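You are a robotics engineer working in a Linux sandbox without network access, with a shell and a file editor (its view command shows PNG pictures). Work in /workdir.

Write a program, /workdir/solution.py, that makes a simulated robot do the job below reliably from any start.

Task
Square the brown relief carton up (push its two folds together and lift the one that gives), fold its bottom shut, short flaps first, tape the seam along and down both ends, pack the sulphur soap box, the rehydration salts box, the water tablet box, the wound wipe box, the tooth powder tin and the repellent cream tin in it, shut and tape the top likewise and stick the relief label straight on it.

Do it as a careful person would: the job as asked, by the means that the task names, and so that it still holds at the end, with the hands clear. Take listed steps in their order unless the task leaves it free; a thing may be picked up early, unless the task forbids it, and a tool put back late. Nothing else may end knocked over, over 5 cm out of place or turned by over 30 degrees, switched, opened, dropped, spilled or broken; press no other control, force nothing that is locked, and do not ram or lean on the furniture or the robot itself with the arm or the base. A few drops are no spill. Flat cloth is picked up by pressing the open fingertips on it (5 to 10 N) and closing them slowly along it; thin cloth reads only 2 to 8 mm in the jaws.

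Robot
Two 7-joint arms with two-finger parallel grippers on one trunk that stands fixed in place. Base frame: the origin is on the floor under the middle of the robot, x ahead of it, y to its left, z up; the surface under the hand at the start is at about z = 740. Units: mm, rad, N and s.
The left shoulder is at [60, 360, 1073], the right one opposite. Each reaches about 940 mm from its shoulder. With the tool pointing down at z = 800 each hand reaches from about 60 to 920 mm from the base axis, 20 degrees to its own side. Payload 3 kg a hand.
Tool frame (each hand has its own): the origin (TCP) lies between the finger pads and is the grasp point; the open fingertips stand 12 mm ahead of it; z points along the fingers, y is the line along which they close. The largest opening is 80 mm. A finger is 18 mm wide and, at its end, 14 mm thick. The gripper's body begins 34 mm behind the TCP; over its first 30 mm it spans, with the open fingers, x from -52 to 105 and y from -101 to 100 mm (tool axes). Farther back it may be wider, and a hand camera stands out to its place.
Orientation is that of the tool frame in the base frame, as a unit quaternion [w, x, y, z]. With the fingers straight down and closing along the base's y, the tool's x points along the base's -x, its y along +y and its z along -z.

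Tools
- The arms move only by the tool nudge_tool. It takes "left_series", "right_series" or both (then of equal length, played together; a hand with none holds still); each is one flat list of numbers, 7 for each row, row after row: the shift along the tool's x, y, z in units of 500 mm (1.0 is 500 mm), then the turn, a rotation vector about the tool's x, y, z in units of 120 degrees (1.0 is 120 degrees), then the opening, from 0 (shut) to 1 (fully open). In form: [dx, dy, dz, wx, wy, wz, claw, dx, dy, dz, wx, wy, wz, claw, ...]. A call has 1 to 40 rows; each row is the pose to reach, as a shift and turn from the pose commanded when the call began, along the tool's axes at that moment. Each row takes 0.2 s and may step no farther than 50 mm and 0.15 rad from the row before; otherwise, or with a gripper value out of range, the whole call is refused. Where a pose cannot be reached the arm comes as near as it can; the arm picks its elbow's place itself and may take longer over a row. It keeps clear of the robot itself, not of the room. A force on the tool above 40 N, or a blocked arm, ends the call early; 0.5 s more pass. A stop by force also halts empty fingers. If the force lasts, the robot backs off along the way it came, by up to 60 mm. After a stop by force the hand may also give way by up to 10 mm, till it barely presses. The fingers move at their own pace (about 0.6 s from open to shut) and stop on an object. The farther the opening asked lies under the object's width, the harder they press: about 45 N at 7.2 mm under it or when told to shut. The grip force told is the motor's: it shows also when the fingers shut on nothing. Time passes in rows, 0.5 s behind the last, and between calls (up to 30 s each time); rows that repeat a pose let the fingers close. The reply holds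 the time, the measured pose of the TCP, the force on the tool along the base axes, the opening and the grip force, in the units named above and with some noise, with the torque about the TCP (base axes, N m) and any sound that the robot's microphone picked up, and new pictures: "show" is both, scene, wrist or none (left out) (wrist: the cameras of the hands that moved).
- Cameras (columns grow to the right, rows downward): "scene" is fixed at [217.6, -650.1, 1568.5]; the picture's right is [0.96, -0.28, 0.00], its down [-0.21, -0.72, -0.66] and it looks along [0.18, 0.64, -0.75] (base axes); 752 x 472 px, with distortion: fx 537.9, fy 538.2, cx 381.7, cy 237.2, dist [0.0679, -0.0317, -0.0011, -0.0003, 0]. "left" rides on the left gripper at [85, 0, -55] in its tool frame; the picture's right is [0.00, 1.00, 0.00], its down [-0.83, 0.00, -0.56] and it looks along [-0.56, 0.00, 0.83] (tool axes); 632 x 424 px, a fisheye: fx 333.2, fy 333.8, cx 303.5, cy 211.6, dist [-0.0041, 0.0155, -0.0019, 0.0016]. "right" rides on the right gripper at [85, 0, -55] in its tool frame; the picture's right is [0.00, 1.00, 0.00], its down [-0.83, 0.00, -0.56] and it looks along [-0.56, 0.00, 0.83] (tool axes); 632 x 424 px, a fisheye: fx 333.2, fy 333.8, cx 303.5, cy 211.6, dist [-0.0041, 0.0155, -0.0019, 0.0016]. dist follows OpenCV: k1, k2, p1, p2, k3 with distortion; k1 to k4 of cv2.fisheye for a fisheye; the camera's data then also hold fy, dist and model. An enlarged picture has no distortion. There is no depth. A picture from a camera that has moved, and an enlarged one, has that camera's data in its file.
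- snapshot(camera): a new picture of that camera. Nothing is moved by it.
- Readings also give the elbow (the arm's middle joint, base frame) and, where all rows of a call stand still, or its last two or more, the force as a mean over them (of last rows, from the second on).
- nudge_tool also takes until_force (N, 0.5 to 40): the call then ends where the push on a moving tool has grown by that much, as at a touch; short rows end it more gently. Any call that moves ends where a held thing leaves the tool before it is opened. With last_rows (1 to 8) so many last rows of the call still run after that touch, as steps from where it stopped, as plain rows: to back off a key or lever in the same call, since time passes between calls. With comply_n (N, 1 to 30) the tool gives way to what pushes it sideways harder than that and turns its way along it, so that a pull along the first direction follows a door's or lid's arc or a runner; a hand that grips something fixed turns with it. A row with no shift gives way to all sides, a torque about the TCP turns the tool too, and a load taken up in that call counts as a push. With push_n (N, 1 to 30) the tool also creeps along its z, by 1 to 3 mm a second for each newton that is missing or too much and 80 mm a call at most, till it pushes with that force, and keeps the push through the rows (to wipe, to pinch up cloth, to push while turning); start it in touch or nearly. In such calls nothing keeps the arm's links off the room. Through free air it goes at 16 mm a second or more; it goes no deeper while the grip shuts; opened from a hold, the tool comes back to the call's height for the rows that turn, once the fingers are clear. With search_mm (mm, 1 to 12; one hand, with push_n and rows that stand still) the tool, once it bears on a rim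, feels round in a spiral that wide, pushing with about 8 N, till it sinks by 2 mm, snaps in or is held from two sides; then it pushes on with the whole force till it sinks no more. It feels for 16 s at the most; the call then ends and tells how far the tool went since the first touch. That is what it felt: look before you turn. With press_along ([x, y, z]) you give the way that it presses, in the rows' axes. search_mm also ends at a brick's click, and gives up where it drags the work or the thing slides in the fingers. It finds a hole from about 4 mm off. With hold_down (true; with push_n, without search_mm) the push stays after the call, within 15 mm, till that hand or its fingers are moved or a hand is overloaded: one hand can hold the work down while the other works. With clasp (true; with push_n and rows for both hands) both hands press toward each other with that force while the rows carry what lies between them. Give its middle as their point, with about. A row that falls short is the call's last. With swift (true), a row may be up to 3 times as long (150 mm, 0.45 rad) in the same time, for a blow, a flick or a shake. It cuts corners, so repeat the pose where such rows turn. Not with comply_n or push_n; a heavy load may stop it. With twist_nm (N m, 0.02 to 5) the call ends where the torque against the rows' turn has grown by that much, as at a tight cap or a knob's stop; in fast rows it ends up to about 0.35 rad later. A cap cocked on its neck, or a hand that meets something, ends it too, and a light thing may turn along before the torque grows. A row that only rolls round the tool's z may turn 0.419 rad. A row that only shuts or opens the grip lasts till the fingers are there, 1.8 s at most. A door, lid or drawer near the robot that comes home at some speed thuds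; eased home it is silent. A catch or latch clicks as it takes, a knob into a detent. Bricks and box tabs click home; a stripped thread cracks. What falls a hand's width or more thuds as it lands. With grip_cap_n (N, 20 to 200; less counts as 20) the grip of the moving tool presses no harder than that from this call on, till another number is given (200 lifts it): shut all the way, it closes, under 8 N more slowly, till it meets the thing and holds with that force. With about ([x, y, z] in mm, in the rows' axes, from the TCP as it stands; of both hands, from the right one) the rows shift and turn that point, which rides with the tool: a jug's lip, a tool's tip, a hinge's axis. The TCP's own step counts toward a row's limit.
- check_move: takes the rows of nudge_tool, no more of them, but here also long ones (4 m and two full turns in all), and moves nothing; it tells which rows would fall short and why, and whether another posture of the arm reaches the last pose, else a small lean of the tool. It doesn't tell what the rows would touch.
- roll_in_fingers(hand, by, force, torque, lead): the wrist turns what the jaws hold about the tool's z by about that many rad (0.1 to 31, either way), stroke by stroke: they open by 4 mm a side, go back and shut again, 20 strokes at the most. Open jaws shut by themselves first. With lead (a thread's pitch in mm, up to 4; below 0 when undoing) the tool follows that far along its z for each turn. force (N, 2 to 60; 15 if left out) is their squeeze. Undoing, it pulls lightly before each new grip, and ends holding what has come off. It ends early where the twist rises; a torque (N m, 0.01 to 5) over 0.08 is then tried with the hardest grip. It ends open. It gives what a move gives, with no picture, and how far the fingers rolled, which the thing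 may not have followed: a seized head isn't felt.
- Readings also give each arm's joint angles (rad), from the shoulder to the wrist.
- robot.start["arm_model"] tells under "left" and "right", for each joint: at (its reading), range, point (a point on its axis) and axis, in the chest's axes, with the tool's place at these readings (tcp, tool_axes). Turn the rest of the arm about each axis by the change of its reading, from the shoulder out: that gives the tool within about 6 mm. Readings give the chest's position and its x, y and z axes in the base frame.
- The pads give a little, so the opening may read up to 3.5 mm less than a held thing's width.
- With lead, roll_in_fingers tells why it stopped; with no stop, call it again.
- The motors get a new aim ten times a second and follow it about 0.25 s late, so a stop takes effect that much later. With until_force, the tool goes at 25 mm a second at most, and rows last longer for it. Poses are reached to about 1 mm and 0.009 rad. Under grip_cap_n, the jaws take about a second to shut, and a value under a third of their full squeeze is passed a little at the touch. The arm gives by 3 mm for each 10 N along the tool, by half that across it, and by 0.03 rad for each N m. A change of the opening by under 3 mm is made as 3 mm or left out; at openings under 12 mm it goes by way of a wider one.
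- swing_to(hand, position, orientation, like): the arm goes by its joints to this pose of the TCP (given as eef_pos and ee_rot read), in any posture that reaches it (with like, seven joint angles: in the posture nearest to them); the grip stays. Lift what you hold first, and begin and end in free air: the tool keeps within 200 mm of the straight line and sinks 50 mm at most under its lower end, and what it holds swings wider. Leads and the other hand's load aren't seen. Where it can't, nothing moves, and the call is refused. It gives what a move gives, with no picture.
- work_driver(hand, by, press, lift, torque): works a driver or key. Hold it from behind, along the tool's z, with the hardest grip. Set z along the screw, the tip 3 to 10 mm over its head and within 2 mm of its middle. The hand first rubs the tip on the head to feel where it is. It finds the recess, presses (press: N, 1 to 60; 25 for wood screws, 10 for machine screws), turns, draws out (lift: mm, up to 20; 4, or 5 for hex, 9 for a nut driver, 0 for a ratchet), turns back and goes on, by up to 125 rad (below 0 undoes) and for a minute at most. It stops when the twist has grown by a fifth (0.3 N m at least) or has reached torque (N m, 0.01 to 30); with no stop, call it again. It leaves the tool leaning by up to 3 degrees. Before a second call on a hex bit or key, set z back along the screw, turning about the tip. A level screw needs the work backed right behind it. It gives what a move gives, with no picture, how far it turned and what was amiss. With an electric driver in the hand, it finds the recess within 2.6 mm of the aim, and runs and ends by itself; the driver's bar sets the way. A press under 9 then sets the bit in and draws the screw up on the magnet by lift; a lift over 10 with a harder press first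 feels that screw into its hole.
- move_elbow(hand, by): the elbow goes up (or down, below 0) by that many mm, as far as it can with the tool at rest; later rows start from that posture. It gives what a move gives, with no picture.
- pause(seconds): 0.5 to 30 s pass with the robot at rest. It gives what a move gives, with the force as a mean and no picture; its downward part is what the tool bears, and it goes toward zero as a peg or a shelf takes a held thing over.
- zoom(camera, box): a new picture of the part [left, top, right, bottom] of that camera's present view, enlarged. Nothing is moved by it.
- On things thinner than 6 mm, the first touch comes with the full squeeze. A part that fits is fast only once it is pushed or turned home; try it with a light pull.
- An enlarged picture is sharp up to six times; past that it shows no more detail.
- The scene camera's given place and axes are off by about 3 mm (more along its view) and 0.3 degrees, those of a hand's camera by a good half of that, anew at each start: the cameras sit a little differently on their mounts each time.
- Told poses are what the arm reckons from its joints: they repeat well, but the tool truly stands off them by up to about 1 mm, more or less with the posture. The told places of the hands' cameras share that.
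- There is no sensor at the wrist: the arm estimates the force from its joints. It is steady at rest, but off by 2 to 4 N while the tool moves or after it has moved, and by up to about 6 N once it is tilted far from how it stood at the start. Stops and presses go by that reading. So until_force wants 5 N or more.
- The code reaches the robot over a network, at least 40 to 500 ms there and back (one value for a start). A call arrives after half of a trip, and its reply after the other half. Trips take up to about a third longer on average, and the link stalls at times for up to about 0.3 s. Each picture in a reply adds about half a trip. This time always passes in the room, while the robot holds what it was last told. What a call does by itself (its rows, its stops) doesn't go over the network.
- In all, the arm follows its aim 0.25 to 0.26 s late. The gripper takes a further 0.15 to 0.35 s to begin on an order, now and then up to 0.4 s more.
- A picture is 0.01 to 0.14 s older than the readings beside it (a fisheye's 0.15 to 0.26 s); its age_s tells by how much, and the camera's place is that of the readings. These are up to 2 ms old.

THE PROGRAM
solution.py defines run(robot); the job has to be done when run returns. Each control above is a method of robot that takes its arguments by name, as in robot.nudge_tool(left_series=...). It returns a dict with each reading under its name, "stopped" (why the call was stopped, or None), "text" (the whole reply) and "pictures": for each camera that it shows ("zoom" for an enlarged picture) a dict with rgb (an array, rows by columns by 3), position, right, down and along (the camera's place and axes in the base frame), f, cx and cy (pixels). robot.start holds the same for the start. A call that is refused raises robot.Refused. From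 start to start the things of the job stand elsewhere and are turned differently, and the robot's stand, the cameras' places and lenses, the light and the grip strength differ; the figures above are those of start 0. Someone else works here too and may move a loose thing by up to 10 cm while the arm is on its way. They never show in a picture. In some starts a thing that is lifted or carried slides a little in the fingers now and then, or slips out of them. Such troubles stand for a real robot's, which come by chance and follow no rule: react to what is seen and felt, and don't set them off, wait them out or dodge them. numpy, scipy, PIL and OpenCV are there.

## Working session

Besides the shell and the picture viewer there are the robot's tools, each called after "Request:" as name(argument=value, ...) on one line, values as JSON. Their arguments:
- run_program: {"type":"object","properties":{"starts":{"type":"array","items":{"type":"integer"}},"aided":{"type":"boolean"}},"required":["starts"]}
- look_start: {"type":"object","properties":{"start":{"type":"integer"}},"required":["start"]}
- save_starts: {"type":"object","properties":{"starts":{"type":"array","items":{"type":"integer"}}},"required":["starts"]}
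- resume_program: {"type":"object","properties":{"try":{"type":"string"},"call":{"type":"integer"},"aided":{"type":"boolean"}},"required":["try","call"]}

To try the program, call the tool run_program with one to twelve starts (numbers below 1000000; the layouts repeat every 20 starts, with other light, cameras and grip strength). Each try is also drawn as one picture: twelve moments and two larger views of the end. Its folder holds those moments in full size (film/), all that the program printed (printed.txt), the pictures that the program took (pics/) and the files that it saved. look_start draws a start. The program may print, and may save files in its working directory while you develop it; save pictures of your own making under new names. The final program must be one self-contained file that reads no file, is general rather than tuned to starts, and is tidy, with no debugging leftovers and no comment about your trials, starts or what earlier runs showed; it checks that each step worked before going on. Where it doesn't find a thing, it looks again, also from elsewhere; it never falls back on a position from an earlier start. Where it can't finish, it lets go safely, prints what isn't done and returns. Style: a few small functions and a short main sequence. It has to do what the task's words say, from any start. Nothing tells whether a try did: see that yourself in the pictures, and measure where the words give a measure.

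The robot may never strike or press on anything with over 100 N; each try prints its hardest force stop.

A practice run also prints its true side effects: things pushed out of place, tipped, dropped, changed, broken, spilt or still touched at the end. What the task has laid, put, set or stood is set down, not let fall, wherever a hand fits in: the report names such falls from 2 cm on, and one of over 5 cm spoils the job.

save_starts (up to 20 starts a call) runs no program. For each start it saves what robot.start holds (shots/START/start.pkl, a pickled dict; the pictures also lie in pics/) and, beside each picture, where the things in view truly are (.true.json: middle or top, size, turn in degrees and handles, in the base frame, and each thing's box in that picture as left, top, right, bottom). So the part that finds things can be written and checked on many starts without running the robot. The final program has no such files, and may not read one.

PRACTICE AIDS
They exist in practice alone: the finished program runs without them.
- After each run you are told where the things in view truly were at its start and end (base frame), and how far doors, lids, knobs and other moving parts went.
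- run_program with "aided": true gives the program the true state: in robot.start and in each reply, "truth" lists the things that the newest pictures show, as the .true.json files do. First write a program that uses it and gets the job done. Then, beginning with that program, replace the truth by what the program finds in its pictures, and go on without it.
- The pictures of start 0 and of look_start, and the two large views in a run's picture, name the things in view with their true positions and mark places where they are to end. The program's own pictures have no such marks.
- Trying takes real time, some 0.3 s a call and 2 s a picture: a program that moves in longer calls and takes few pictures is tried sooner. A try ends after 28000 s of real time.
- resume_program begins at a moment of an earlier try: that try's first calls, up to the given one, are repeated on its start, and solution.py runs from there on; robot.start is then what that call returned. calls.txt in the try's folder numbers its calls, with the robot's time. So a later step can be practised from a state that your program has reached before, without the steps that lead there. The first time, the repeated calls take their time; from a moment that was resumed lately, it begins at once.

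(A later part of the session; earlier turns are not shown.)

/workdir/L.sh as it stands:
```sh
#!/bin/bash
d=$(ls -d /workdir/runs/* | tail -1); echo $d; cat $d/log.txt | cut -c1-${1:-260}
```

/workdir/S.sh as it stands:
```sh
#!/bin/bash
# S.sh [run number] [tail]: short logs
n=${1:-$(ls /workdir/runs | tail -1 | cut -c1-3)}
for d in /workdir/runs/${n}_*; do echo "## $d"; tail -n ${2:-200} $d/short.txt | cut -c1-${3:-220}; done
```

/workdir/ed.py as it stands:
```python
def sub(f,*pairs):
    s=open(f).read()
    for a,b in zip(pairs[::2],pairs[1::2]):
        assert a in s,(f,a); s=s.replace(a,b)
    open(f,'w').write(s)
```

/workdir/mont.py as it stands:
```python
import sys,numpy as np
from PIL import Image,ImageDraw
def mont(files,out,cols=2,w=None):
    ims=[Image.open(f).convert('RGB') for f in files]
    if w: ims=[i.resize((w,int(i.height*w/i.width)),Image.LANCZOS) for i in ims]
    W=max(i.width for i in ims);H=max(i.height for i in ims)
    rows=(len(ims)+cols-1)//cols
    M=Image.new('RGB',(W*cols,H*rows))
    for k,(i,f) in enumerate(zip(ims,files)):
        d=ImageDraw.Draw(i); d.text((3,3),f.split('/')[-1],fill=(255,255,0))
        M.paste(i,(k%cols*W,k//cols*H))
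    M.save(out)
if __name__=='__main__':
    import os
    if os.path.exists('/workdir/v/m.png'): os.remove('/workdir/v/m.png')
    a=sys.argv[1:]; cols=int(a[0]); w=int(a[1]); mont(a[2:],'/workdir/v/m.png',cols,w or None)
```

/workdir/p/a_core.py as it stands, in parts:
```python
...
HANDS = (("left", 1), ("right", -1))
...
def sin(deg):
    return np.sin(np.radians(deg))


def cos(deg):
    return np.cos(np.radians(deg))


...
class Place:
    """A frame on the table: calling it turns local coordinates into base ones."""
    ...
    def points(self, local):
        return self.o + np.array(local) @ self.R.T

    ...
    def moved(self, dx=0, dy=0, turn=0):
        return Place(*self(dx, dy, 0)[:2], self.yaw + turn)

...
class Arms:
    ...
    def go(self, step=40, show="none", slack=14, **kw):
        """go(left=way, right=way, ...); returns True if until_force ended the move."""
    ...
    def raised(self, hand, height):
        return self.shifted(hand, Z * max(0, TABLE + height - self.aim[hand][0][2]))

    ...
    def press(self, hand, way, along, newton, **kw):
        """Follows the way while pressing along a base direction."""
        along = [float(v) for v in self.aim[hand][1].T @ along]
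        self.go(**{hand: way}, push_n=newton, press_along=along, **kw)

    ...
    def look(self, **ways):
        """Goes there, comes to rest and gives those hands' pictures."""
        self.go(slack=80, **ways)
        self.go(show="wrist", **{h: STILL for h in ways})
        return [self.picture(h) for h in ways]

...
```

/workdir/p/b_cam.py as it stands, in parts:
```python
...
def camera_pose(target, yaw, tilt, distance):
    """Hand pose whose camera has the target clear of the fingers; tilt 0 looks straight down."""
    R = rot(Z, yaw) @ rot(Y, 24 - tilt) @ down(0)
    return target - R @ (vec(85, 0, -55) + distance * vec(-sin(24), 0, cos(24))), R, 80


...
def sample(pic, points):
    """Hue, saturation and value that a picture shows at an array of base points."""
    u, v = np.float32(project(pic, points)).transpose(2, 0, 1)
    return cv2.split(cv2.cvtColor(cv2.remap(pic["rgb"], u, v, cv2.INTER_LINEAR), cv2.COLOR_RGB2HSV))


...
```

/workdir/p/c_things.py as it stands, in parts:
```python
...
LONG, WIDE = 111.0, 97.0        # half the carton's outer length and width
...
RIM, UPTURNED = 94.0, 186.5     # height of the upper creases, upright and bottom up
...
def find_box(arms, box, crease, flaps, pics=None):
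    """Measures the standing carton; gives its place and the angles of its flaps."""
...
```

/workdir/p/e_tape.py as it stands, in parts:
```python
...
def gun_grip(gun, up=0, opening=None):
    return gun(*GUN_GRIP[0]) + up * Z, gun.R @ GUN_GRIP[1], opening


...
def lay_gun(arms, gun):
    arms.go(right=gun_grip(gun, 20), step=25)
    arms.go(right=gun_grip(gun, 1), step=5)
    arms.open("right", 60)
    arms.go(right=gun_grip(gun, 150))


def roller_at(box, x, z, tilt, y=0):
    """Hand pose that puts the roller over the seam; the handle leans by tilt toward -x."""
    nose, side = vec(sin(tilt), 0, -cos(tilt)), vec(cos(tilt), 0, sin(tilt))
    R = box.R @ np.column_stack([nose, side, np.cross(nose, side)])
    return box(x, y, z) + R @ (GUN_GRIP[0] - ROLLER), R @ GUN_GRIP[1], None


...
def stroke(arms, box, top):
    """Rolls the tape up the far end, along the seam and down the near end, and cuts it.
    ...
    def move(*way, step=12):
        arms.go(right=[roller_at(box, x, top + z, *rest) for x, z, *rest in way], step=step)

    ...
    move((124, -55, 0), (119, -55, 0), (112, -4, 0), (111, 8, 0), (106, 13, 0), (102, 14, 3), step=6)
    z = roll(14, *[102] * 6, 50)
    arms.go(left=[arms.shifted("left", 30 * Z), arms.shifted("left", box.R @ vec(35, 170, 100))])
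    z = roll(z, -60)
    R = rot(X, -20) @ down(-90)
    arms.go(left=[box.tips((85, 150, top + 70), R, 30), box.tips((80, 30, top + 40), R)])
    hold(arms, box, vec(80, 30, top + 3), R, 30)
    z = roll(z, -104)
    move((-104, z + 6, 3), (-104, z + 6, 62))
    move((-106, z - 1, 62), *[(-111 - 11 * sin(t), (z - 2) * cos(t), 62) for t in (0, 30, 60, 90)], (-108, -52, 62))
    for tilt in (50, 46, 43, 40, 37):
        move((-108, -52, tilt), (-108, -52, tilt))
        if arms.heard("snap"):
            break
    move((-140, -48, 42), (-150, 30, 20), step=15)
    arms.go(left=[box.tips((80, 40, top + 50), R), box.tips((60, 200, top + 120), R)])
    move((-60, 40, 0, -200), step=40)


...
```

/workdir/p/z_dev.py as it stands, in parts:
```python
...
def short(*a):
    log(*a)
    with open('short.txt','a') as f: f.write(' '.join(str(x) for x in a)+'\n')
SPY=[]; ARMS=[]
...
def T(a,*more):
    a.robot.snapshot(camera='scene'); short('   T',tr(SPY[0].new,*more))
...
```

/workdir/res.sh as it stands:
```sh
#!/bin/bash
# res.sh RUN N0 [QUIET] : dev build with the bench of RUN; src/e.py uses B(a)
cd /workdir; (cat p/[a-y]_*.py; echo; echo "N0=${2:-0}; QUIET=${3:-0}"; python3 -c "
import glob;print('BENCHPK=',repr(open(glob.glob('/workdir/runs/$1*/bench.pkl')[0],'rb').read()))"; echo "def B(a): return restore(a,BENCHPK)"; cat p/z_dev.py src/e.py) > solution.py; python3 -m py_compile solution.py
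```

```bash
cd /workdir && ls runs | tail -12 && ./S.sh 086 60 200; cat src/e.py; ls src
```

```text
080_start3
081_start3
082_start3
083_start3
084_start3
085_start3
086_start0
086_start1
086_start2
086_start4
086_start5
086_start6
## /workdir/runs/086_start0
  cal left 0.997 [ 2. -1.]
  cal right 0.999 [4. 4.]
  fit@8 carton (465,-47,13.0)  0.97 | C[465,-46,742] y-77 t0 I[426,-54,838]
  fit@8 gun (440,-457,0.1)  0.97 | 
  fit@8 relief label (541,164,-11.5)  0.92 | [541,164,815] y-101 t0
  fit@8 soap (277,135,153.5)  0.97 | [277,136,754] y154 t0
  fit@8 water (439,140,57.6)  0.71 | [438,141,752] y58 t0
  fit@8 salts (440,289,21.2)  0.82 | [439,288,756] y-159 t0
  fit@8 wipe (310,265,159.8)  0.83 | [310,265,755] y160 t0
  fit@8 tooth (490,392,48.0)  0.91 | [489,393,757] y120 t0
  fit@8 repellent (589,337,17.8)  0.92 | [588,337,754] y-146 t0
edges 220.0 -768.0 504.0 682.0 open (390,-66,0.0) park (420,-576,0.0) spot (480,-136,33.0) worth 36
> grab @8 water tablet box
  fit@11 water (439,143,57.5)  0.84 | [438,141,752] y58 t0
   14 TEXT ['heard: crack']
> set_aside @14 water tablet box left
   15 TEXT ['left hand out of reach, approached as far as the arm can: row 19 (row 19: joint 4 at its end (1 is at the shoulder); short by 14.0 mm and 0.07 rad)']
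TROUBLE 15 a pose was out of reach ['make_room:984', 'set_aside:967']
## /workdir/runs/086_start1
  cal left 0.995 [ 1. -2.]
  cal right 0.999 [2. 3.]
  fit@8 carton (436,-174,21.7)  0.97 | C[435,-172,742] y-69 t0 I[398,-186,838]
  fit@8 gun (431,-586,7.0)  0.95 | 
  fit@8 relief label (454,60,8.1)  0.93 | [453,59,815] y-82 t0
  fit@8 soap (281,139,87.1)  0.93 | [281,138,754] y87 t0
  fit@8 water (357,186,97.8)  0.86 | [356,186,752] y-82 t0
  fit@8 salts (451,250,94.4)  0.82 | [449,249,756] y94 t0
  fit@8 wipe (327,39,12.9)  0.96 | [327,39,755] y-167 t0
  fit@8 tooth (362,315,-0.1)  0.90 | [361,314,757] y-125 t0
  fit@8 repellent (646,242,30.4)  0.94 | [643,242,754] y112 t0
edges 224.0 -860.0 404.0 686.0 open (390,-245,0.0) park (424,-755,0.0) spot (464,-270,33.0) worth 56
> take_gun @8
  fit@10 gun (431,-587,6.9)  0.96 | [428,-589,769] y7 t0
  fit@12 gun (429,-588,7.5)  0.90 | [428,-589,769] y7 t0
> lay_gun @15
   T [423,-758,769] y0 t0
> drag_flat @20
  fit@22 carton (438,-175,21.4)  0.96 | C[435,-172,742] y-69 t0 I[398,-186,838] kw 178 lw 2
  fit@27 carton (391,-245,-0.0)  0.96 | C[390,-241,742] y-90 t0 I[350,-241,838] kw 178 lw 2
> square_up @27
  fit@36 carton (390,-314,0.2) [82] 0.99 | C[390,-314,742] y-90 t0 I[350,-314,838] kw 99 rw 81
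> tumble @36
  fit@48 carton (466,-266,89.1) [0, 0, -1, 1, 7] 0.91 | C[368,-269,881] y-90 t90 I[464,-269,921] kw 90 lw 90 rw 90
> tuck_short_flaps @48
  fit@53 carton (466,-264,89.4) [0, 1, 93, 1, 99] 0.72 | C[368,-264,881] y-90 t90 I[465,-264,921] kw 91 lbf 90 lw 89 rbf 89 rw 89
TROUBLE 53 the carton does not stand as it should ['fold_bottom:688', 'find_box:464']
## /workdir/runs/086_start2
  cal left 0.989 [5. 3.]
  cal right 0.999 [-2.  7.]
  fit@8 carton (473,-236,13.1)  0.98 | C[474,-235,742] y-77 t0 I[435,-243,838] kw 178
  fit@8 gun (571,-608,-14.1)  0.96 | 
  fit@8 relief label (655,-24,-1.9)  0.94 | [655,-25,815] y-92 t0
  fit@8 soap (459,143,134.4)  0.99 | [457,142,754] y134 t0
  fit@8 water (583,120,-1.3)  0.93 | [581,120,752] y178 t0
  fit@8 salts (483,10,15.1)  0.97 | [481,11,756] y-164 t0
  fit@8 wipe (443,-72,4.9)  0.99 | [442,-72,755] y-174 t0
  fit@8 tooth (669,90,33.7)  0.95 | [666,91,757] y-93 t0
  fit@8 repellent (731,169,32.1)  0.96 | [728,169,754] y-162 t0
edges 372.0 -964.0 308.0 794.0 open (487,-274,0.0) park (572,-784,0.0) spot (502,-254,33.0) worth 11
> grab @8 rehydration salts box
  fit@11 salts (482,10,15.8)  0.91 | [481,11,756] y-164 t0
> set_aside @14 rehydration salts box left
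> grab @18 wound wipe box
  fit@20 wipe (442,-71,5.7)  0.83 | [442,-72,755] y-174 t0
> set_aside @23 wound wipe box left
> take_gun @27
  fit@29 gun (571,-609,-14.3)  0.96 | [568,-609,769] y-14 t0
  fit@31 gun (575,-612,-15.1)  0.91 | [568,-609,769] y-14 t0
> lay_gun @34
   T [565,-786,769] y0 t0
> drag_flat @39
  fit@41 carton (472,-238,13.4)  0.98 | C[474,-235,742] y-77 t0 I[435,-243,838] kw 178 lw 2
  fit@46 carton (488,-273,-0.0)  0.98 | C[490,-271,742] y-90 t0 I[451,-270,838] kw 178 lw 2
> square_up @46
  fit@55 carton (490,-345,-0.4) [81] 0.99 | C[489,-344,742] y-90 t0 I[449,-344,838] kw 99 rw 81
> tumble @55
  fit@67 carton (505,-252,89.9) [0, -1, -1, -1, 3] 0.97 | C[407,-253,881] y-90 t90 I[504,-253,921] kw 90 lw 90 rw 90
> tuck_short_flaps @67
  fit@72 carton (505,-251,89.8) [1, -1, 98, -1, 94] 0.97 | C[406,-252,881] y-90 t90 I[503,-252,921] kw 90 lbf 90 lw 90 rbf 90 rw 90
> steer @72
  fit@80 carton (502,-253,34.1) [-1, -1, 97, 0, 98] 0.99 | C[446,-173,881] y-147 t90 I[499,-254,921] kw 89 lbf 89 lw 91 rbf 90 rw 91
> crease_long_flaps @82
  fit@86 carton (503,-255,34.2) [-1, 54, 99, 52, 101] 0.95 | C[447,-176,881] y-146 t90 fbf 52 kbf 52 kw 89 lbf 90 lw 91 rbf 90 rw 91
> flatten @86
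  fit@97 carton (504,-254,34.7) [0, 93, 93, 96, 96] 0.86 | C[447,-175,881] y-146 t90 I[500,-256,921] fbf 90 kbf 88 kw 89 lbf 90 rbf 90 rw 91
> take_gun @97
  fit@100 gun (568,-784,0.6)  0.96 | 
  fit@102 gun (572,-785,0.9)  0.91 | [565,-786,769] y0 t0
> stroke @105
REFUSED 107 swing_to right it found no way there; nothing moved
   109 TEXT ['heard: rip, rip']
   110 TEXT ['heard: rip']
   112 TEXT ['heard: rip, rip']
   116 TEXT ['heard: rip']
117[389] r[404,-317,1123] F[-1,-1,0] w21.8 q[-1.2,-0.2,0.8,2.3,0.8,2.1,0.3] in row 6 (right hand): the force on the tool passed its limit at 48 N (the readings are from after the stop); the commande
TROUBLE 117 stopped in row 6 (right hand): the force on the tool passed its limit at 48 N (the readings are from after the stop); the commanded pose is now the measured one ['tape_shut:849', 'stroke:8
## /workdir/runs/086_start4
  cal left 0.998 [7. 2.]
  cal right 0.998 [3. 0.]
  fit@8 carton (416,-103,11.9)  0.98 | C[419,-103,742] y-78 t0 I[380,-111,838] kw 178
  fit@8 gun (580,-458,-22.2)  0.95 | 
  fit@8 relief label (640,121,7.1)  0.93 | [639,122,815] y-83 t0
  fit@8 soap (508,180,135.0)  0.99 | [507,180,754] y135 t0
  fit@8 water (542,300,53.4)  0.88 | [541,299,752] y54 t0
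  fit@8 salts (380,215,-5.9)  0.86 | [381,215,756] y175 t0
  fit@8 wipe (458,75,129.1)  0.97 | [458,77,755] y129 t0
  fit@8 tooth (677,247,-4.5)  0.94 | [673,247,757] y-121 t0
  fit@8 repellent (763,246,20.1)  0.93 | [759,245,754] y-87 t0
edges 320.0 -812.0 460.0 806.0 open (435,-129,0.0) park (520,-639,0.0) spot (510,-199,33.0) worth 65
> take_gun @8
  fit@10 gun (580,-458,-22.1)  0.97 | [579,-460,769] y-22 t0
  fit@12 gun (582,-459,-20.9)  0.90 | [579,-460,769] y-22 t0
> lay_gun @15
   T [518,-642,769] y0 t0
> drag_flat @20
  fit@22 carton (415,-104,11.8)  0.98 | C[419,-103,742] y-78 t0 I[380,-111,838] kw 178 lw 2
  fit@27 carton (435,-130,0.5)  0.98 | C[439,-128,742] y-90 t0 I[400,-129,838] kw 178 lw 2
> square_up @27
   31 TEXT ['heard: thud']
  fit@36 carton (438,-324,0.4) [177] 0.99 | I[401,-128,839]
TROUBLE 36 the carton did not stay square ['square_up:597']
## /workdir/runs/086_start5
  cal left 0.974 [0. 3.]
  cal right 0.998 [-3.  4.]
  fit@8 carton (609,-56,-34.7)  0.97 | I[575,-32,838] kw 178
  fit@8 gun (618,-492,-1.5)  0.95 | 
  fit@8 relief label (683,170,3.5)  0.95 | [682,171,815] y-87 t0
  fit@8 soap (444,134,55.5)  0.98 | [442,136,754] y-124 t0
  fit@8 water (456,315,87.2)  0.91 | [455,317,752] y-93 t0
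  fit@8 salts (577,216,3.5)  0.91 | [575,217,756] y3 t0
  fit@8 wipe (589,326,126.7)  0.88 | [585,325,755] y127 t0
  fit@8 tooth (570,132,29.6)  0.94 | [568,133,757] y-81 t0
  fit@8 repellent (717,349,9.3)  0.88 | [714,349,754] y38 t0
edges 372.0 -812.0 456.0 854.0 open (487,-85,0.0) park (572,-595,0.0) spot (522,-130,33.0) worth 65
> grab @8 sulphur soap box
  fit@12 soap (443,135,56.0)  0.97 | [442,136,754] y-124 t0
> set_aside @15 sulphur soap box left
> take_gun @19
  fit@21 gun (620,-494,-1.9)  0.95 | [616,-495,769] y-2 t0
  fit@23 gun (620,-495,-1.0)  0.88 | [616,-495,769] y-2 t0
> lay_gun @26
   T [568,-597,769] y0 t0
> drag_flat @31
  fit@33 carton (609,-55,-35.0)  0.96 | C[608,-55,742] y-125 t0 I[575,-32,838] kw 178 lw 2
  fit@38 carton (486,-84,0.5)  0.96 | C[489,-84,742] y-90 t0 I[449,-84,838] kw 178 lw 2
> square_up @38
41[94] l[484,46,753] F[-1,0,-1] q[0.4,0.6,0.2,2.2,-0.3,0.3,-0.7] r[489,-402,753] F[0,0,0] q[-0.0,0.4,-0.0,2.6,0.1,0.2,-1.8] in row 4 (right hand): the force on the tool passed its limit at 40 N (the r
TROUBLE 41 stopped in row 4 (right hand): the force on the tool passed its limit at 40 N (the readings are from after the stop); the commanded pose is now the measured one ['square_up:589']
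## /workdir/runs/086_start6
  cal left 0.998 [1. 3.]
  cal right 0.999 [ 0. -1.]
  fit@8 carton (470,-221,20.1)  0.97 | C[471,-220,742] y-70 t0 I[434,-234,838] kw 178
  fit@8 gun (553,-624,-6.3)  0.95 | 
  fit@8 relief label (638,9,-13.3)  0.90 | [639,7,815] y-103 t0
  fit@8 soap (390,60,-11.9)  0.98 | [389,59,754] y168 t0
  fit@8 water (389,180,118.8)  0.78 | [388,179,752] y-61 t0
  fit@8 salts (510,74,153.2)  0.94 | [509,73,756] y154 t0
  fit@8 wipe (518,-34,74.5)  0.87 | [517,-34,755] y74 t0
  fit@8 tooth (718,177,42.4)  0.94 | [718,177,757] y107 t0
  fit@8 repellent (640,122,50.1)  0.93 | [639,122,754] y-61 t0
edges 320.0 -908.0 356.0 798.0 open (435,-216,0.0) park (520,-726,0.0) spot (460,-271,33.0) worth 53
> take_gun @8
  fit@10 gun (554,-626,-6.7)  0.95 | [551,-628,769] y-7 t0
  fit@12 gun (554,-627,-6.7)  0.89 | [551,-628,769] y-7 t0
> lay_gun @15
   T [517,-728,769] y0 t0
> drag_flat @20
  fit@22 carton (471,-223,20.4)  0.96 | C[471,-220,742] y-70 t0 I[434,-234,838] kw 178 lw 2
  fit@27 carton (434,-218,0.0)  0.96 | C[438,-213,742] y-91 t0 I[398,-213,838] kw 178 lw 2
> square_up @27
  fit@36 carton (440,-287,-0.3) [81] 0.98 | C[440,-286,742] y-90 t0 I[400,-286,839] kw 100 rw 80
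> tumble @36
  fit@48 carton (463,-269,89.6) [0, -1, 2, 0, 6] 0.96 | C[365,-271,881] y-90 t90 I[462,-271,921] kw 90 lw 90 rw 90
> tuck_short_flaps @48
  fit@53 carton (462,-269,89.1) [1, -1, 97, 0, 94] 0.96 | C[364,-270,881] y-90 t90 I[461,-270,921] kw 90 lbf 90 lw 90 rbf 88 rw 90
> steer @53
  fit@61 carton (459,-272,34.1) [0, 0, 94, 2, 92] 0.98 | C[403,-192,881] y-147 t90 I[457,-272,921] kw 88 lbf 90 lw 92 rbf 88 rw 92
> crease_long_flaps @63
  fit@67 carton (459,-271,34.7) [0, 57, 97, 55, 96] 0.94 | C[403,-191,881] y-146 t90 I[457,-271,921] fbf 52 kbf 53 kw 89 lbf 90 lw 91 rbf 88 rw 91
> flatten @67
  fit@78 carton (459,-271,34.8) [0, 93, 97, 96, 93] 0.84 | C[403,-192,881] y-146 t90 I[458,-272,921] fbf 90 kbf 88 kw 89 lbf 90 rbf 90 rw 91
> take_gun @78
  fit@81 gun (520,-726,0.2)  0.95 | 
  fit@83 gun (518,-726,0.5)  0.86 | [517,-728,769] y0 t0
> stroke @86
   90 TEXT ['heard: rip, rip']
   91 TEXT ['heard: rip']
   93 TEXT ['heard: rip, rip']
   97 TEXT ['heard: rip']
98[323] r[357,-335,1131] F[0,-3,1] w22.0 q[-0.9,-0.3,0.5,2.4,0.7,2.2,0.2] in row 6 (right hand): the force on the tool passed its limit at 46 N (the readings are from after the stop); the commande
TROUBLE 98 stopped in row 6 (right hand): the force on the tool passed its limit at 46 N (the readings are from after the stop); the commanded pose is now the measured one ['tape_shut:849', 'stroke:81
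def main(a):
    b=Bench(a); dump(b)
    make_room(a,b)
    gun=take_gun(a,b.gun); lay_gun(a,b.park); T(a,'gun')
    flat=drag_flat(a,b.flat,b.opening)
    tube=square_up(a,flat)
    box=stand_bottom_up(a,tube,b.spot)
    box=fold_bottom(a,box,b.spot)
    box=tape_shut(a,box,UPTURNED,b.park,b.park)
    box=turn_upright(a,box)
    box=pack(a,b,box)
    box=fold_top(a,box)
    box=tape_shut(a,box,RIM,b.park,gun)
    stick_label(a,b,box)
    log('DONE')
base0.py
e.py
e1.py
e2.py
e3.py
e4.py
e5.py
e6.py
e7.py
e8.py
full.py
gun.py
sq.py
```

```bash
cd /workdir && python3 - <<'E'
from ed import sub
sub('p/e_tape.py','''    move((-104, z + 6, 3), (-104, z + 6, 62))
    move((-106, z - 1, 62), *[(-111 - 11 * sin(t), (z - 2) * cos(t), 62) for t in (0, 30, 60, 90)], (-108, -52, 62))
    for tilt in (50, 46, 43, 40, 37):
        move((-108, -52, tilt), (-108, -52, tilt))
''','''    short('  z',round(z,1))
    move(*[(-104, z + 3, tilt) for tilt in range(2, 63, 5)], step=20)
    move((-106, z - 1, 62), *[(-111 - 11 * sin(t), (z - 2) * cos(t), 62) for t in (0, 30, 60, 90)])
    move((-114, -52, 62))
    for tilt in (50, 46, 43, 40, 37):
        move((-114, -52, tilt), (-114, -52, tilt))
''')
E
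cat >> p/z_dev.py <<'E'
def tails(pics,box,top):
    ims=[]
    for pic,s in zip(pics,(1,-1)):
        pts=box.points(np.array([[(s*LONG,y,top-z) for y in np.arange(-80,80,.5)] for z in np.arange(-10,100,.5)]))
        im=np.uint8(np.clip(1.6*cv2.cvtColor(cv2.merge(sample(pic,pts)),cv2.COLOR_HSV2BGR),0,255))
        for z in (0,50): im[2*z+20,:30]=255
        ims.append(im)
    for pic in pics:
        pts=box.points(np.array([[(x,y,top) for x in np.arange(-120,120,.75)] for y in np.arange(-82.5,82.5,.75)]))
        ims.append(np.uint8(np.clip(1.3*cv2.cvtColor(cv2.merge(sample(pic,pts)),cv2.COLOR_HSV2BGR),0,255)))
    cv2.imwrite(f'tape_{SPY[0].n:03d}.jpg',np.hstack(ims))
_ts=tape_seen
def tape_seen(pics,box,top):
    tails(pics,box,top); return _ts(pics,box,top)
E
cat > src/e.py <<'E'
def main(a):
    b=B(a); box=Place(459,-271,34.8); crease=UPTURNED; arms=a
    stroke(a,box.moved(0,5),crease+3)
    arms.go(right=gun_grip(b.park, 200))
    lay_gun(arms, b.park)
    pics = arms.look(**{h: [arms.raised(h, 350), camera_pose(box(s * 90, 0, crease - 30), box.yaw - 50 - s * 88, 42, 400)]
                        for h, s in HANDS})
    box, flaps = find_box(arms, box, crease, (90, 90, 90, 90), pics)
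    short('  tape',tape_seen(pics, box, crease + 3)); T(a,'gun')
E
./res.sh 086_start6 86 1
```

```text
(no output)
```

Request:
resume_program(try="086_start6", call=86, aided=true)

```text
start 6: the program ran to its end; ended at 359 s after 30 calls; force stops 0; side effects: relief carton right is still touched; relief carton right top is still touched; picture: runs/087_start6/film.png
truly, at the start (base frame, mm): brown relief carton middle [471.0, -220.0, 742.0], turned -70.0 degrees; sulphur soap box middle [389.0, 59.0, 754.0], turned 168.0 degrees; brown relief carton inside top [434.0, -234.0, 838.0], turned -70.0 degrees; rehydration salts box middle [509.0, 73.0, 756.0], turned 154.0 degrees; water tablet box middle [388.0, 179.0, 752.0], turned -61.0 degrees; wound wipe box middle [517.0, -34.0, 755.0], turned 74.0 degrees; tooth powder tin middle [718.0, 177.0, 757.0], turned 107.0 degrees; repellent cream tin middle [639.0, 122.0, 754.0], turned -61.0 degrees; relief label middle [639.0, 7.0, 815.0], turned -103.0 degrees; label feeder middle [666.0, 1.0, 777.0], turned -103.0 degrees; brown relief carton left wall middle [466.0, -206.0, 749.0], turned to 2.0 degrees (shut 90.0, open 0.0); brown relief carton left top flap middle [551.0, -176.0, 749.0], turned to 0.0 degrees (shut 90.0, open 0.0); brown relief carton front top flap middle [559.0, -189.0, 742.0], turned to 0.0 degrees (shut 90.0, open 0.0); brown relief carton left bottom flap middle [381.0, -237.0, 749.0], turned to 0.0 degrees (shut 90.0, open 0.0); brown relief carton front bottom flap middle [383.0, -252.0, 742.0], turned to 0.0 degrees (shut 90.0, open 0.0); brown relief carton back wall middle [535.0, -399.0, 752.0], turned to 178.0 degrees (shut 90.0, open 0.0)
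truly, at the end (base frame, mm): brown relief carton middle [264.0, -398.0, 872.0], turned 156.0 degrees; sulphur soap box middle [389.0, 59.0, 754.0], turned 168.0 degrees; brown relief carton inside top [214.0, -488.0, 889.0], turned 156.0 degrees; rehydration salts box middle [509.0, 73.0, 756.0], turned 154.0 degrees; water tablet box middle [388.0, 179.0, 752.0], turned -61.0 degrees; wound wipe box middle [517.0, -34.0, 755.0], turned 74.0 degrees; tooth powder tin middle [718.0, 177.0, 757.0], turned 107.0 degrees; repellent cream tin middle [639.0, 122.0, 754.0], turned -61.0 degrees; relief label middle [639.0, 7.0, 815.0], turned -103.0 degrees; brown relief carton left bottom flap middle [264.0, -512.0, 921.0], turned to 89.7 degrees (shut 90.0, open 0.0); brown relief carton left wall middle [324.0, -529.0, 907.0], turned to 90.2 degrees (shut 90.0, open 0.0); brown relief carton front bottom flap middle [226.0, -443.0, 903.0], turned to 89.7 degrees (shut 90.0, open 0.0); brown relief carton back bottom flap middle [196.0, -534.0, 886.0], turned to 89.8 degrees (shut 90.0, open 0.0); brown relief carton left top flap middle [369.0, -529.0, 829.0], turned to 0.0 degrees (shut 90.0, open 0.0); brown relief carton right bottom flap middle [162.0, -466.0, 862.0], turned to 89.7 degrees (shut 90.0, open 0.0); brown relief carton back wall middle [204.0, -579.0, 838.0], turned to 89.8 degrees (shut 90.0, open 0.0)
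truly, parts that move: brown relief carton left wall turns from 90 (shut) to 0 (open) degrees: 2 at the start, 2 to 135 on the way, 90.2 at the end; brown relief carton left top flap turns from 90 (shut) to 0 (open) degrees: 0 at the start, 0 to 0 on the way, 0 at the end; brown relief carton front top flap turns from 90 (shut) to 0 (open) degrees: 0 at the start, -2.4 to 3 on the way, -0.5 at the end; brown relief carton left bottom flap turns from 90 (shut) to 0 (open) degrees: 0 at the start, 0 to 146.3 on the way, 89.7 at the end; brown relief carton front bottom flap turns from 90 (shut) to 0 (open) degrees: 0 at the start, 0 to 90.3 on the way, 89.7 at the end; brown relief carton back wall turns from 90 (shut) to 0 (open) degrees: 178 at the start, 45 to 178 on the way, 89.8 at the end; brown relief carton back bottom flap turns from 90 (shut) to 0 (open) degrees: 0 at the start, 0 to 90.3 on the way, 89.8 at the end; brown relief carton back top flap turns from 90 (shut) to 0 (open) degrees: 0 at the start, 0 to 1.3 on the way, 0.8 at the end
```

```bash
cd /workdir && ./L.sh 200
```

```text
/workdir/runs/087_start6
> stroke @86
87[293] r[472,-745,1020] F[0,-1,-6] w22.0 
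88[297]S r[614,-401,1214] F[1,-3,-3] w22.0 
89[301] r[594,-171,1058] F[-1,-4,-4] w22.0 
90[305] r[560,-194,1130] F[6,2,-1] w22.4 
   90 TEXT ['heard: rip, rip']
91[308] r[518,-223,1130] F[6,3,6] w27.1 
92[310] l[327,-151,1033] F[-1,2,1] 
93[314] r[426,-288,1107] F[2,-2,-5] w22.0 
   93 TEXT ['heard: snap']
94[316] l[502,-191,971] F[-2,1,1] 
95[318] l[501,-192,939] F[-2,0,2] 
96[320] l[502,-192,914] F[-1,1,2] 
97[322] r[392,-313,1102] F[9,0,-1] w22.4 
  z -13.8
98[325] r[250,-409,1037] F[5,-3,7] w23.3 
99[327] r[234,-420,1046] F[2,-3,-1] w24.2 
100[329] r[238,-414,1002] F[-7,-1,34] w28.2 
101[330] r[264,-400,1023] F[2,-4,6] w28.2 
102[332] r[271,-394,1031] F[1,-3,4] w28.2 
103[332] r[279,-389,1036] F[3,-4,1] w27.5 
104[334] r[286,-385,1041] F[0,-4,1] w27.3 
105[335] r[293,-379,1046] F[4,-4,4] w26.6 
106[338] r[306,-370,1144] F[0,-3,-4] w22.0 
107[340] l[388,-63,1049] F[1,-1,1] 
108[342] r[547,-447,1153] F[-2,-2,-4] w22.0 
109[346] r[472,-746,971] F[-1,0,-4] w22.0 
> lay_gun @109
110[348] r[471,-746,791] F[-1,-2,-5] w22.0 
111[349] r[471,-746,772] F[-1,-2,-7] w22.0 
112[352] r[471,-746,772] F[-2,-1,-2] 
113[353] r[471,-746,921] F[-2,0,-4] 
114[357] l[571,-52,1155] F[-1,-1,2] r[333,-484,1168] F[-2,0,-2] 
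115[358] l[572,-51,1155] F[-1,0,2] r[334,-484,1168] F[-2,0,-1] 
  fit@115 carton (210,-468,141.5) [28, 108, 58, 97, 190] 0.85 | C[264,-398,872] y156 t100 I[214,-488,889] fbf 90 kbf 90 kw 90 lbf 90 lw 90 rbf 90
  tape (np.float64(0.0), np.float64(0.4634146341463415), np.float64(0.0))
   T 
```

View /workdir/runs/087_start6/film.png

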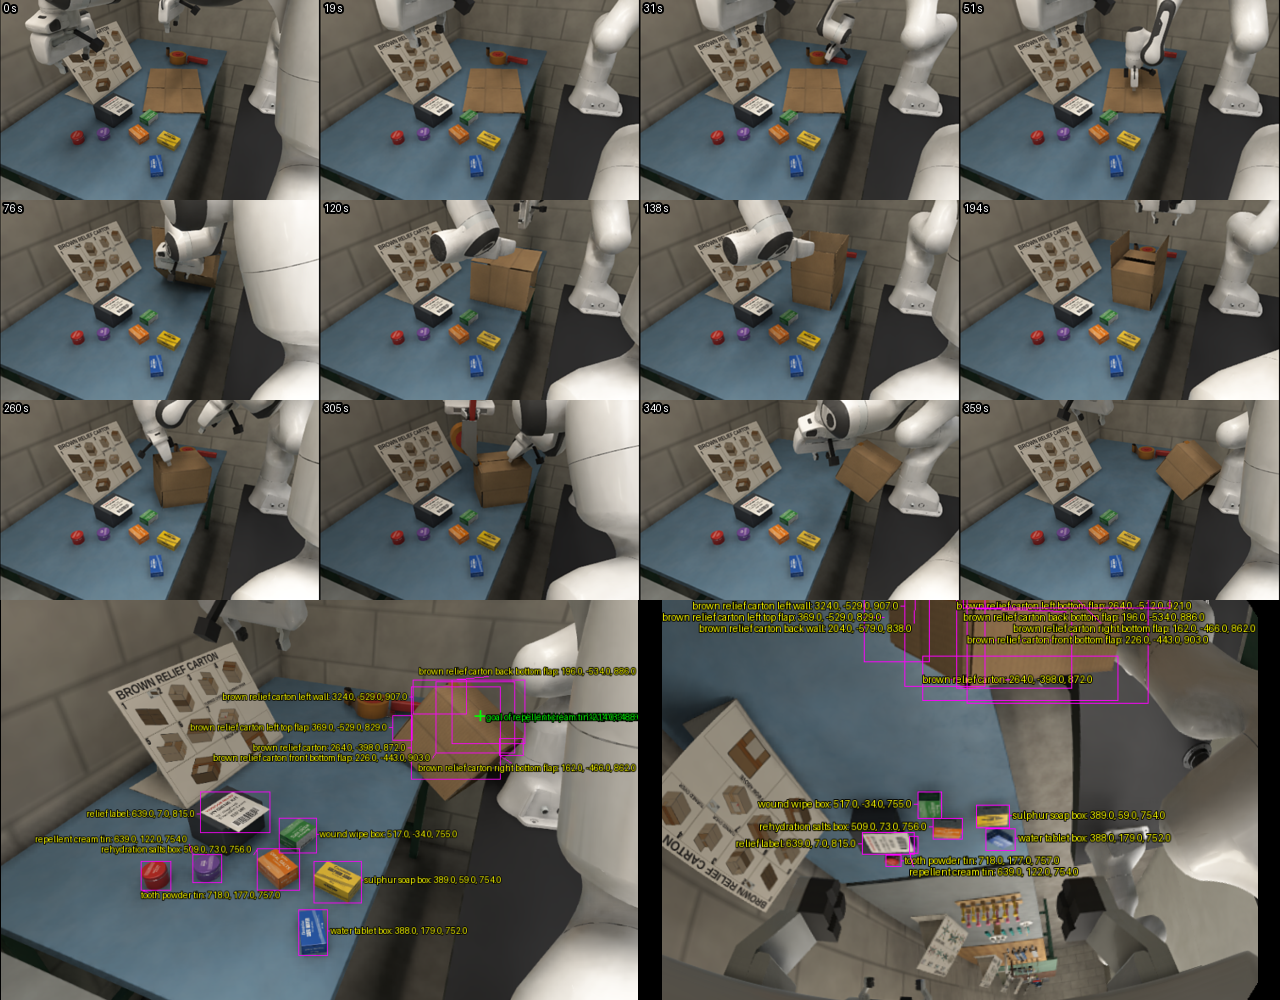

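```bash
cd /workdir && grep -A16 '^> stroke' runs/086_start6/log.txt | cut -c1-110; grep -A16 '^> stroke' runs/086_start2/log.txt | cut -c1-110; for r in 073 074 083 084 085; do grep -A22 '^> stroke' runs/${r}_*/log.txt | sed 's/ q\[.*\]//' | cut -c1-80 | head -24; done | head -80
```

```text
> stroke @86
87[292] r[472,-746,1018] F[-1,-1,-6] w22.0 q[-0.6,0.0,-0.2,2.2,0.4,0.7,-1.1] 
88[296]S r[613,-401,1214] F[2,-4,-4] w22.0 q[-0.8,0.7,0.7,1.1,0.6,2.3,1.2] 
89[300] r[594,-172,1058] F[1,-3,-4] w22.0 q[-0.6,0.6,0.7,1.7,0.7,1.7,1.0] 
90[304] r[560,-194,1131] F[3,-2,5] w22.2 q[-0.7,0.4,0.8,1.8,0.8,1.8,0.9] 
   90 TEXT ['heard: rip, rip']
91[308] r[516,-225,1131] F[1,-3,3] w22.0 q[-0.8,0.2,0.7,2.0,0.8,1.9,0.8] 
   91 TEXT ['heard: rip']
92[310] l[326,-151,1034] F[0,0,2] q[0.7,0.0,0.4,2.3,-0.7,0.6,1.4] 
93[313] r[426,-288,1131] F[1,-2,3] w22.0 q[-0.9,-0.1,0.6,2.2,0.8,2.1,0.6] 
   93 TEXT ['heard: rip, rip']
94[316] l[503,-194,976] F[-2,2,2] q[0.6,0.5,0.3,1.8,-0.2,0.5,0.0] 
95[317] l[502,-195,944] F[-2,0,3] q[0.7,0.5,0.2,1.8,-0.2,0.5,0.0] 
96[319] l[503,-195,942] F[-2,0,14] q[0.7,0.5,0.2,1.8,-0.2,0.5,0.0] 
97[321] r[389,-312,1131] F[1,-1,4] w22.0 q[-0.9,-0.2,0.6,2.3,0.8,2.1,0.5] 
   97 TEXT ['heard: rip']
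98[323] r[357,-335,1131] F[0,-3,1] w22.0 q[-0.9,-0.3,0.5,2.4,0.7,2.2,0.2] in row 6 (right hand): the force on 
> stroke @105
106[356] r[527,-805,1020] F[0,1,-5] w21.8 q[-1.6,0.4,0.9,2.0,-0.1,0.7,-0.8] 
REFUSED 107 swing_to right it found no way there; nothing moved
107[360] r[657,-384,1215] F[0,-1,-6] w21.8 q[-0.7,0.9,0.8,0.7,0.6,2.3,1.4] 
108[364] r[637,-154,1059] F[2,0,-5] w21.8 q[-0.6,0.8,0.8,1.5,0.6,1.6,1.1] 
109[369] r[602,-178,1130] F[2,0,-7] w21.8 q[-0.7,0.6,0.9,1.6,0.7,1.7,1.1] 
   109 TEXT ['heard: rip, rip']
110[372] r[559,-208,1122] F[2,1,4] w21.8 q[-0.9,0.4,0.9,1.8,0.7,1.7,0.9] 
   110 TEXT ['heard: rip']
111[375] l[369,-134,1033] F[1,0,-1] q[0.7,0.0,0.3,2.3,-0.7,0.6,1.3] 
112[378] r[470,-271,1122] F[2,0,2] w21.8 q[-1.1,0.1,0.9,2.1,0.8,1.9,0.7] 
   112 TEXT ['heard: rip, rip']
113[381] l[547,-176,975] F[-1,2,-1] q[0.6,0.5,0.3,1.8,-0.1,0.6,-0.1] 
114[382] l[546,-177,943] F[-1,0,0] q[0.6,0.5,0.2,1.8,-0.1,0.5,-0.1] 
115[385] l[546,-178,943] F[-1,1,15] q[0.6,0.5,0.2,1.8,-0.1,0.5,-0.1] 
116[387] r[433,-296,1122] F[1,0,2] w21.8 q[-1.1,-0.0,0.9,2.2,0.8,2.0,0.6] 
   116 TEXT ['heard: rip']
> stroke @82
83[276] r[373,-654,1020] F[0,0,-3] w22.1 
84[280]S r[628,-356,1214] F[6,4,-5] w21.8 
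85[284] r[611,-127,1060] F[6,4,-5] w21.8 
86[289] r[577,-150,1132] F[9,6,1] w22.8 
   86 TEXT ['heard: rip, rip, rip']
87[292] r[533,-179,1129] F[5,5,6] w22.1 
   87 TEXT ['heard: rip']
88[294] l[341,-91,1037] F[-1,-3,3] 
89[297] r[441,-239,1129] F[4,5,4] w22.1 
   89 TEXT ['heard: rip, rip']
90[300] l[522,-145,979] F[0,0,2] 
91[301] l[522,-146,947] F[-1,-2,1] 
92[303] l[523,-146,943] F[-2,-3,14] 
93[305] r[404,-263,1129] F[6,4,4] w22.1 
   93 TEXT ['heard: rip']
94[309] r[261,-356,1065] F[7,2,-3] w21.8 
   94 TEXT ['heard: rip, rip']
95[311] r[256,-360,994] F[1,2,-3] w23.1 
   95 TEXT ['heard: rip']
96[313] r[279,-344,1021] F[4,3,-5] w23.1 
97[314] r[288,-339,1030] F[2,1,-6] w23.1 
   97 TEXT ['heard: snap']
> stroke @233
234[726] r[366,-656,1021] F[-1,-1,-4] w22.1 
235[730]S r[629,-340,1214] F[4,2,-4] w21.8 
236[733] r[599,-112,966] F[6,4,-4] w21.8 
237[738] r[565,-137,1037] F[5,4,-3] w22.1 
   237 TEXT ['heard: rip, snap, rip, rip']
238[741] r[524,-168,1036] F[7,6,4] w22.1 
   238 TEXT ['heard: rip']
239[743] l[332,-97,945] F[1,-3,2] 
240[746] r[436,-233,1036] F[7,3,3] w22.1 
   240 TEXT ['heard: rip, rip']
241[749] l[510,-134,887] F[1,-1,1] 
242[750] l[510,-135,856] F[0,-1,4] 
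243[752] l[510,-135,849] F[-2,0,16] 
244[754] r[401,-259,1036] F[6,4,6] w21.8 
   244 TEXT ['heard: rip']
245[758] r[263,-361,972] F[6,3,-4] w21.8 
   245 TEXT ['heard: rip']
246[761] r[259,-364,902] F[2,2,-4] w22.8 
   246 TEXT ['heard: rip, snap, rip']
247[762] r[281,-347,929] F[3,3,-4] w23.1 
248[764] r[289,-341,938] F[2,3,-4] w23.1 
   248 TEXT ['heard: snap']
```

```bash
cd /workdir && cat > src/e.py <<'E'
def main(a):
    b=B(a); box=Place(459,-271,34.8).moved(0,5); top=UPTURNED+3; arms=a
    def Z_(n):
        T(a,'carton')
        p=box(110,0,top)
        c=a.robot.start['pictures'].get('scene') 
        o=a.robot.r.snapshot(camera='right'); cv2.imwrite(f'r{n}.jpg',o['pictures']['right']['rgb'][...,::-1])
        z=a.robot.r.zoom(camera='scene',box=[330,130,510,265])['pictures']['zoom']; cv2.imwrite(f's{n}.jpg',z['rgb'][...,::-1])
    Z_(0)
    arms.press("right", [roller_at(box, x, top + 14, 3) for x in [102]*6], -Z, 8, step=8)
    Z_(1)
    z=14+(arms.aim["right"][0] - roller_at(box, 102, top + 14, 3)[0])[2]
    arms.press("right", [roller_at(box, x, top + z, 3) for x in [80]], -Z, 8, step=8)
    Z_(2)
E
./res.sh 086_start6 90 1
```

```text
(no output)
```

Request:
resume_program(try="087_start6", call=90, aided=true)

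```text
start 6: the program ran to its end; ended at 310 s after 11 calls; force stops 0; side effects: relief carton front bottom is still touched; relief gun is still touched; picture: runs/088_start6/film.png
truly, at the start (base frame, mm): brown relief carton middle [471.0, -220.0, 742.0], turned -70.0 degrees; sulphur soap box middle [389.0, 59.0, 754.0], turned 168.0 degrees; brown relief carton inside top [434.0, -234.0, 838.0], turned -70.0 degrees; rehydration salts box middle [509.0, 73.0, 756.0], turned 154.0 degrees; water tablet box middle [388.0, 179.0, 752.0], turned -61.0 degrees; wound wipe box middle [517.0, -34.0, 755.0], turned 74.0 degrees; tooth powder tin middle [718.0, 177.0, 757.0], turned 107.0 degrees; repellent cream tin middle [639.0, 122.0, 754.0], turned -61.0 degrees; relief label middle [639.0, 7.0, 815.0], turned -103.0 degrees; label feeder middle [666.0, 1.0, 777.0], turned -103.0 degrees; brown relief carton left wall middle [466.0, -206.0, 749.0], turned to 2.0 degrees (shut 90.0, open 0.0); brown relief carton left top flap middle [551.0, -176.0, 749.0], turned to 0.0 degrees (shut 90.0, open 0.0); brown relief carton front top flap middle [559.0, -189.0, 742.0], turned to 0.0 degrees (shut 90.0, open 0.0); brown relief carton left bottom flap middle [381.0, -237.0, 749.0], turned to 0.0 degrees (shut 90.0, open 0.0); brown relief carton front bottom flap middle [383.0, -252.0, 742.0], turned to 0.0 degrees (shut 90.0, open 0.0); brown relief carton back wall middle [535.0, -399.0, 752.0], turned to 178.0 degrees (shut 90.0, open 0.0)
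truly, at the end (base frame, mm): brown relief carton middle [403.0, -192.0, 881.0], turned -146.0 degrees; sulphur soap box middle [389.0, 59.0, 754.0], turned 168.0 degrees; brown relief carton inside top [457.0, -272.0, 921.0], turned -146.0 degrees; rehydration salts box middle [509.0, 73.0, 756.0], turned 154.0 degrees; water tablet box middle [388.0, 179.0, 752.0], turned -61.0 degrees; wound wipe box middle [517.0, -34.0, 755.0], turned 74.0 degrees; tooth powder tin middle [718.0, 177.0, 757.0], turned 107.0 degrees; repellent cream tin middle [639.0, 122.0, 754.0], turned -61.0 degrees; relief label middle [639.0, 7.0, 815.0], turned -103.0 degrees; brown relief carton right bottom flap middle [405.0, -307.0, 923.0], turned to 90.1 degrees (shut 90.0, open 0.0); brown relief carton right wall middle [365.0, -334.0, 881.0], turned to 90.9 degrees (shut 90.0, open 0.0); red tape gun middle [554.0, -201.0, 1083.0], turned 13.0 degrees; brown relief carton front bottom flap middle [430.0, -232.0, 927.0], turned to 90.3 degrees (shut 90.0, open 0.0); brown relief carton back bottom flap middle [487.0, -311.0, 927.0], turned to 90.2 degrees (shut 90.0, open 0.0); brown relief carton left bottom flap middle [511.0, -237.0, 923.0], turned to 90.2 degrees (shut 90.0, open 0.0); brown relief carton right top flap middle [365.0, -334.0, 791.0], turned to -0.0 degrees (shut 90.0, open 0.0)
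truly, parts that move: brown relief carton left wall turns from 90 (shut) to 0 (open) degrees: 2 at the start, 2 to 2 on the way, 2 at the end; brown relief carton left top flap turns from 90 (shut) to 0 (open) degrees: 0 at the start, 0 to 0 on the way, 0 at the end; brown relief carton front top flap turns from 90 (shut) to 0 (open) degrees: 0 at the start, 0 to 0 on the way, 0 at the end; brown relief carton left bottom flap turns from 90 (shut) to 0 (open) degrees: 0 at the start, 0 to 90.2 on the way, 90.2 at the end; brown relief carton front bottom flap turns from 90 (shut) to 0 (open) degrees: 0 at the start, 0 to 90.3 on the way, 90.3 at the end; brown relief carton back wall turns from 90 (shut) to 0 (open) degrees: 178 at the start, 89.1 to 178 on the way, 89.1 at the end; brown relief carton right bottom flap turns from 90 (shut) to 0 (open) degrees: 90 at the start, 90 to 90.1 on the way, 90.1 at the end; brown relief carton right wall turns from 90 (shut) to 0 (open) degrees: 90.8 at the start, 90.8 to 90.9 on the way, 90.9 at the end
```

```bash
cd /workdir && ./L.sh 200; d=runs/088_start6; python3 mont.py 3 480 $d/r0.jpg $d/r1.jpg $d/r2.jpg $d/s0.jpg $d/s1.jpg $d/s2.jpg
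```

```text
/workdir/runs/088_start6
   T C[403,-193,881] y-146 t90 I[457,-273,921] fbf 90 kbf 88 lbf 90 rbf 90 rw 91
92[308] r[557,-196,1131] F[2,-2,4] w22.0 
   T C[403,-192,881] y-146 t90 I[457,-272,921] fbf 90 kbf 90 kw 89 lbf 90 rbf 90 rw 91
94[310] r[539,-210,1130] F[1,-4,3] w22.0 
   94 TEXT ['heard: rip']
   T C[403,-192,881] y-146 t90 I[457,-272,921] fbf 90 kbf 90 lbf 90 rbf 90 rw 91
```

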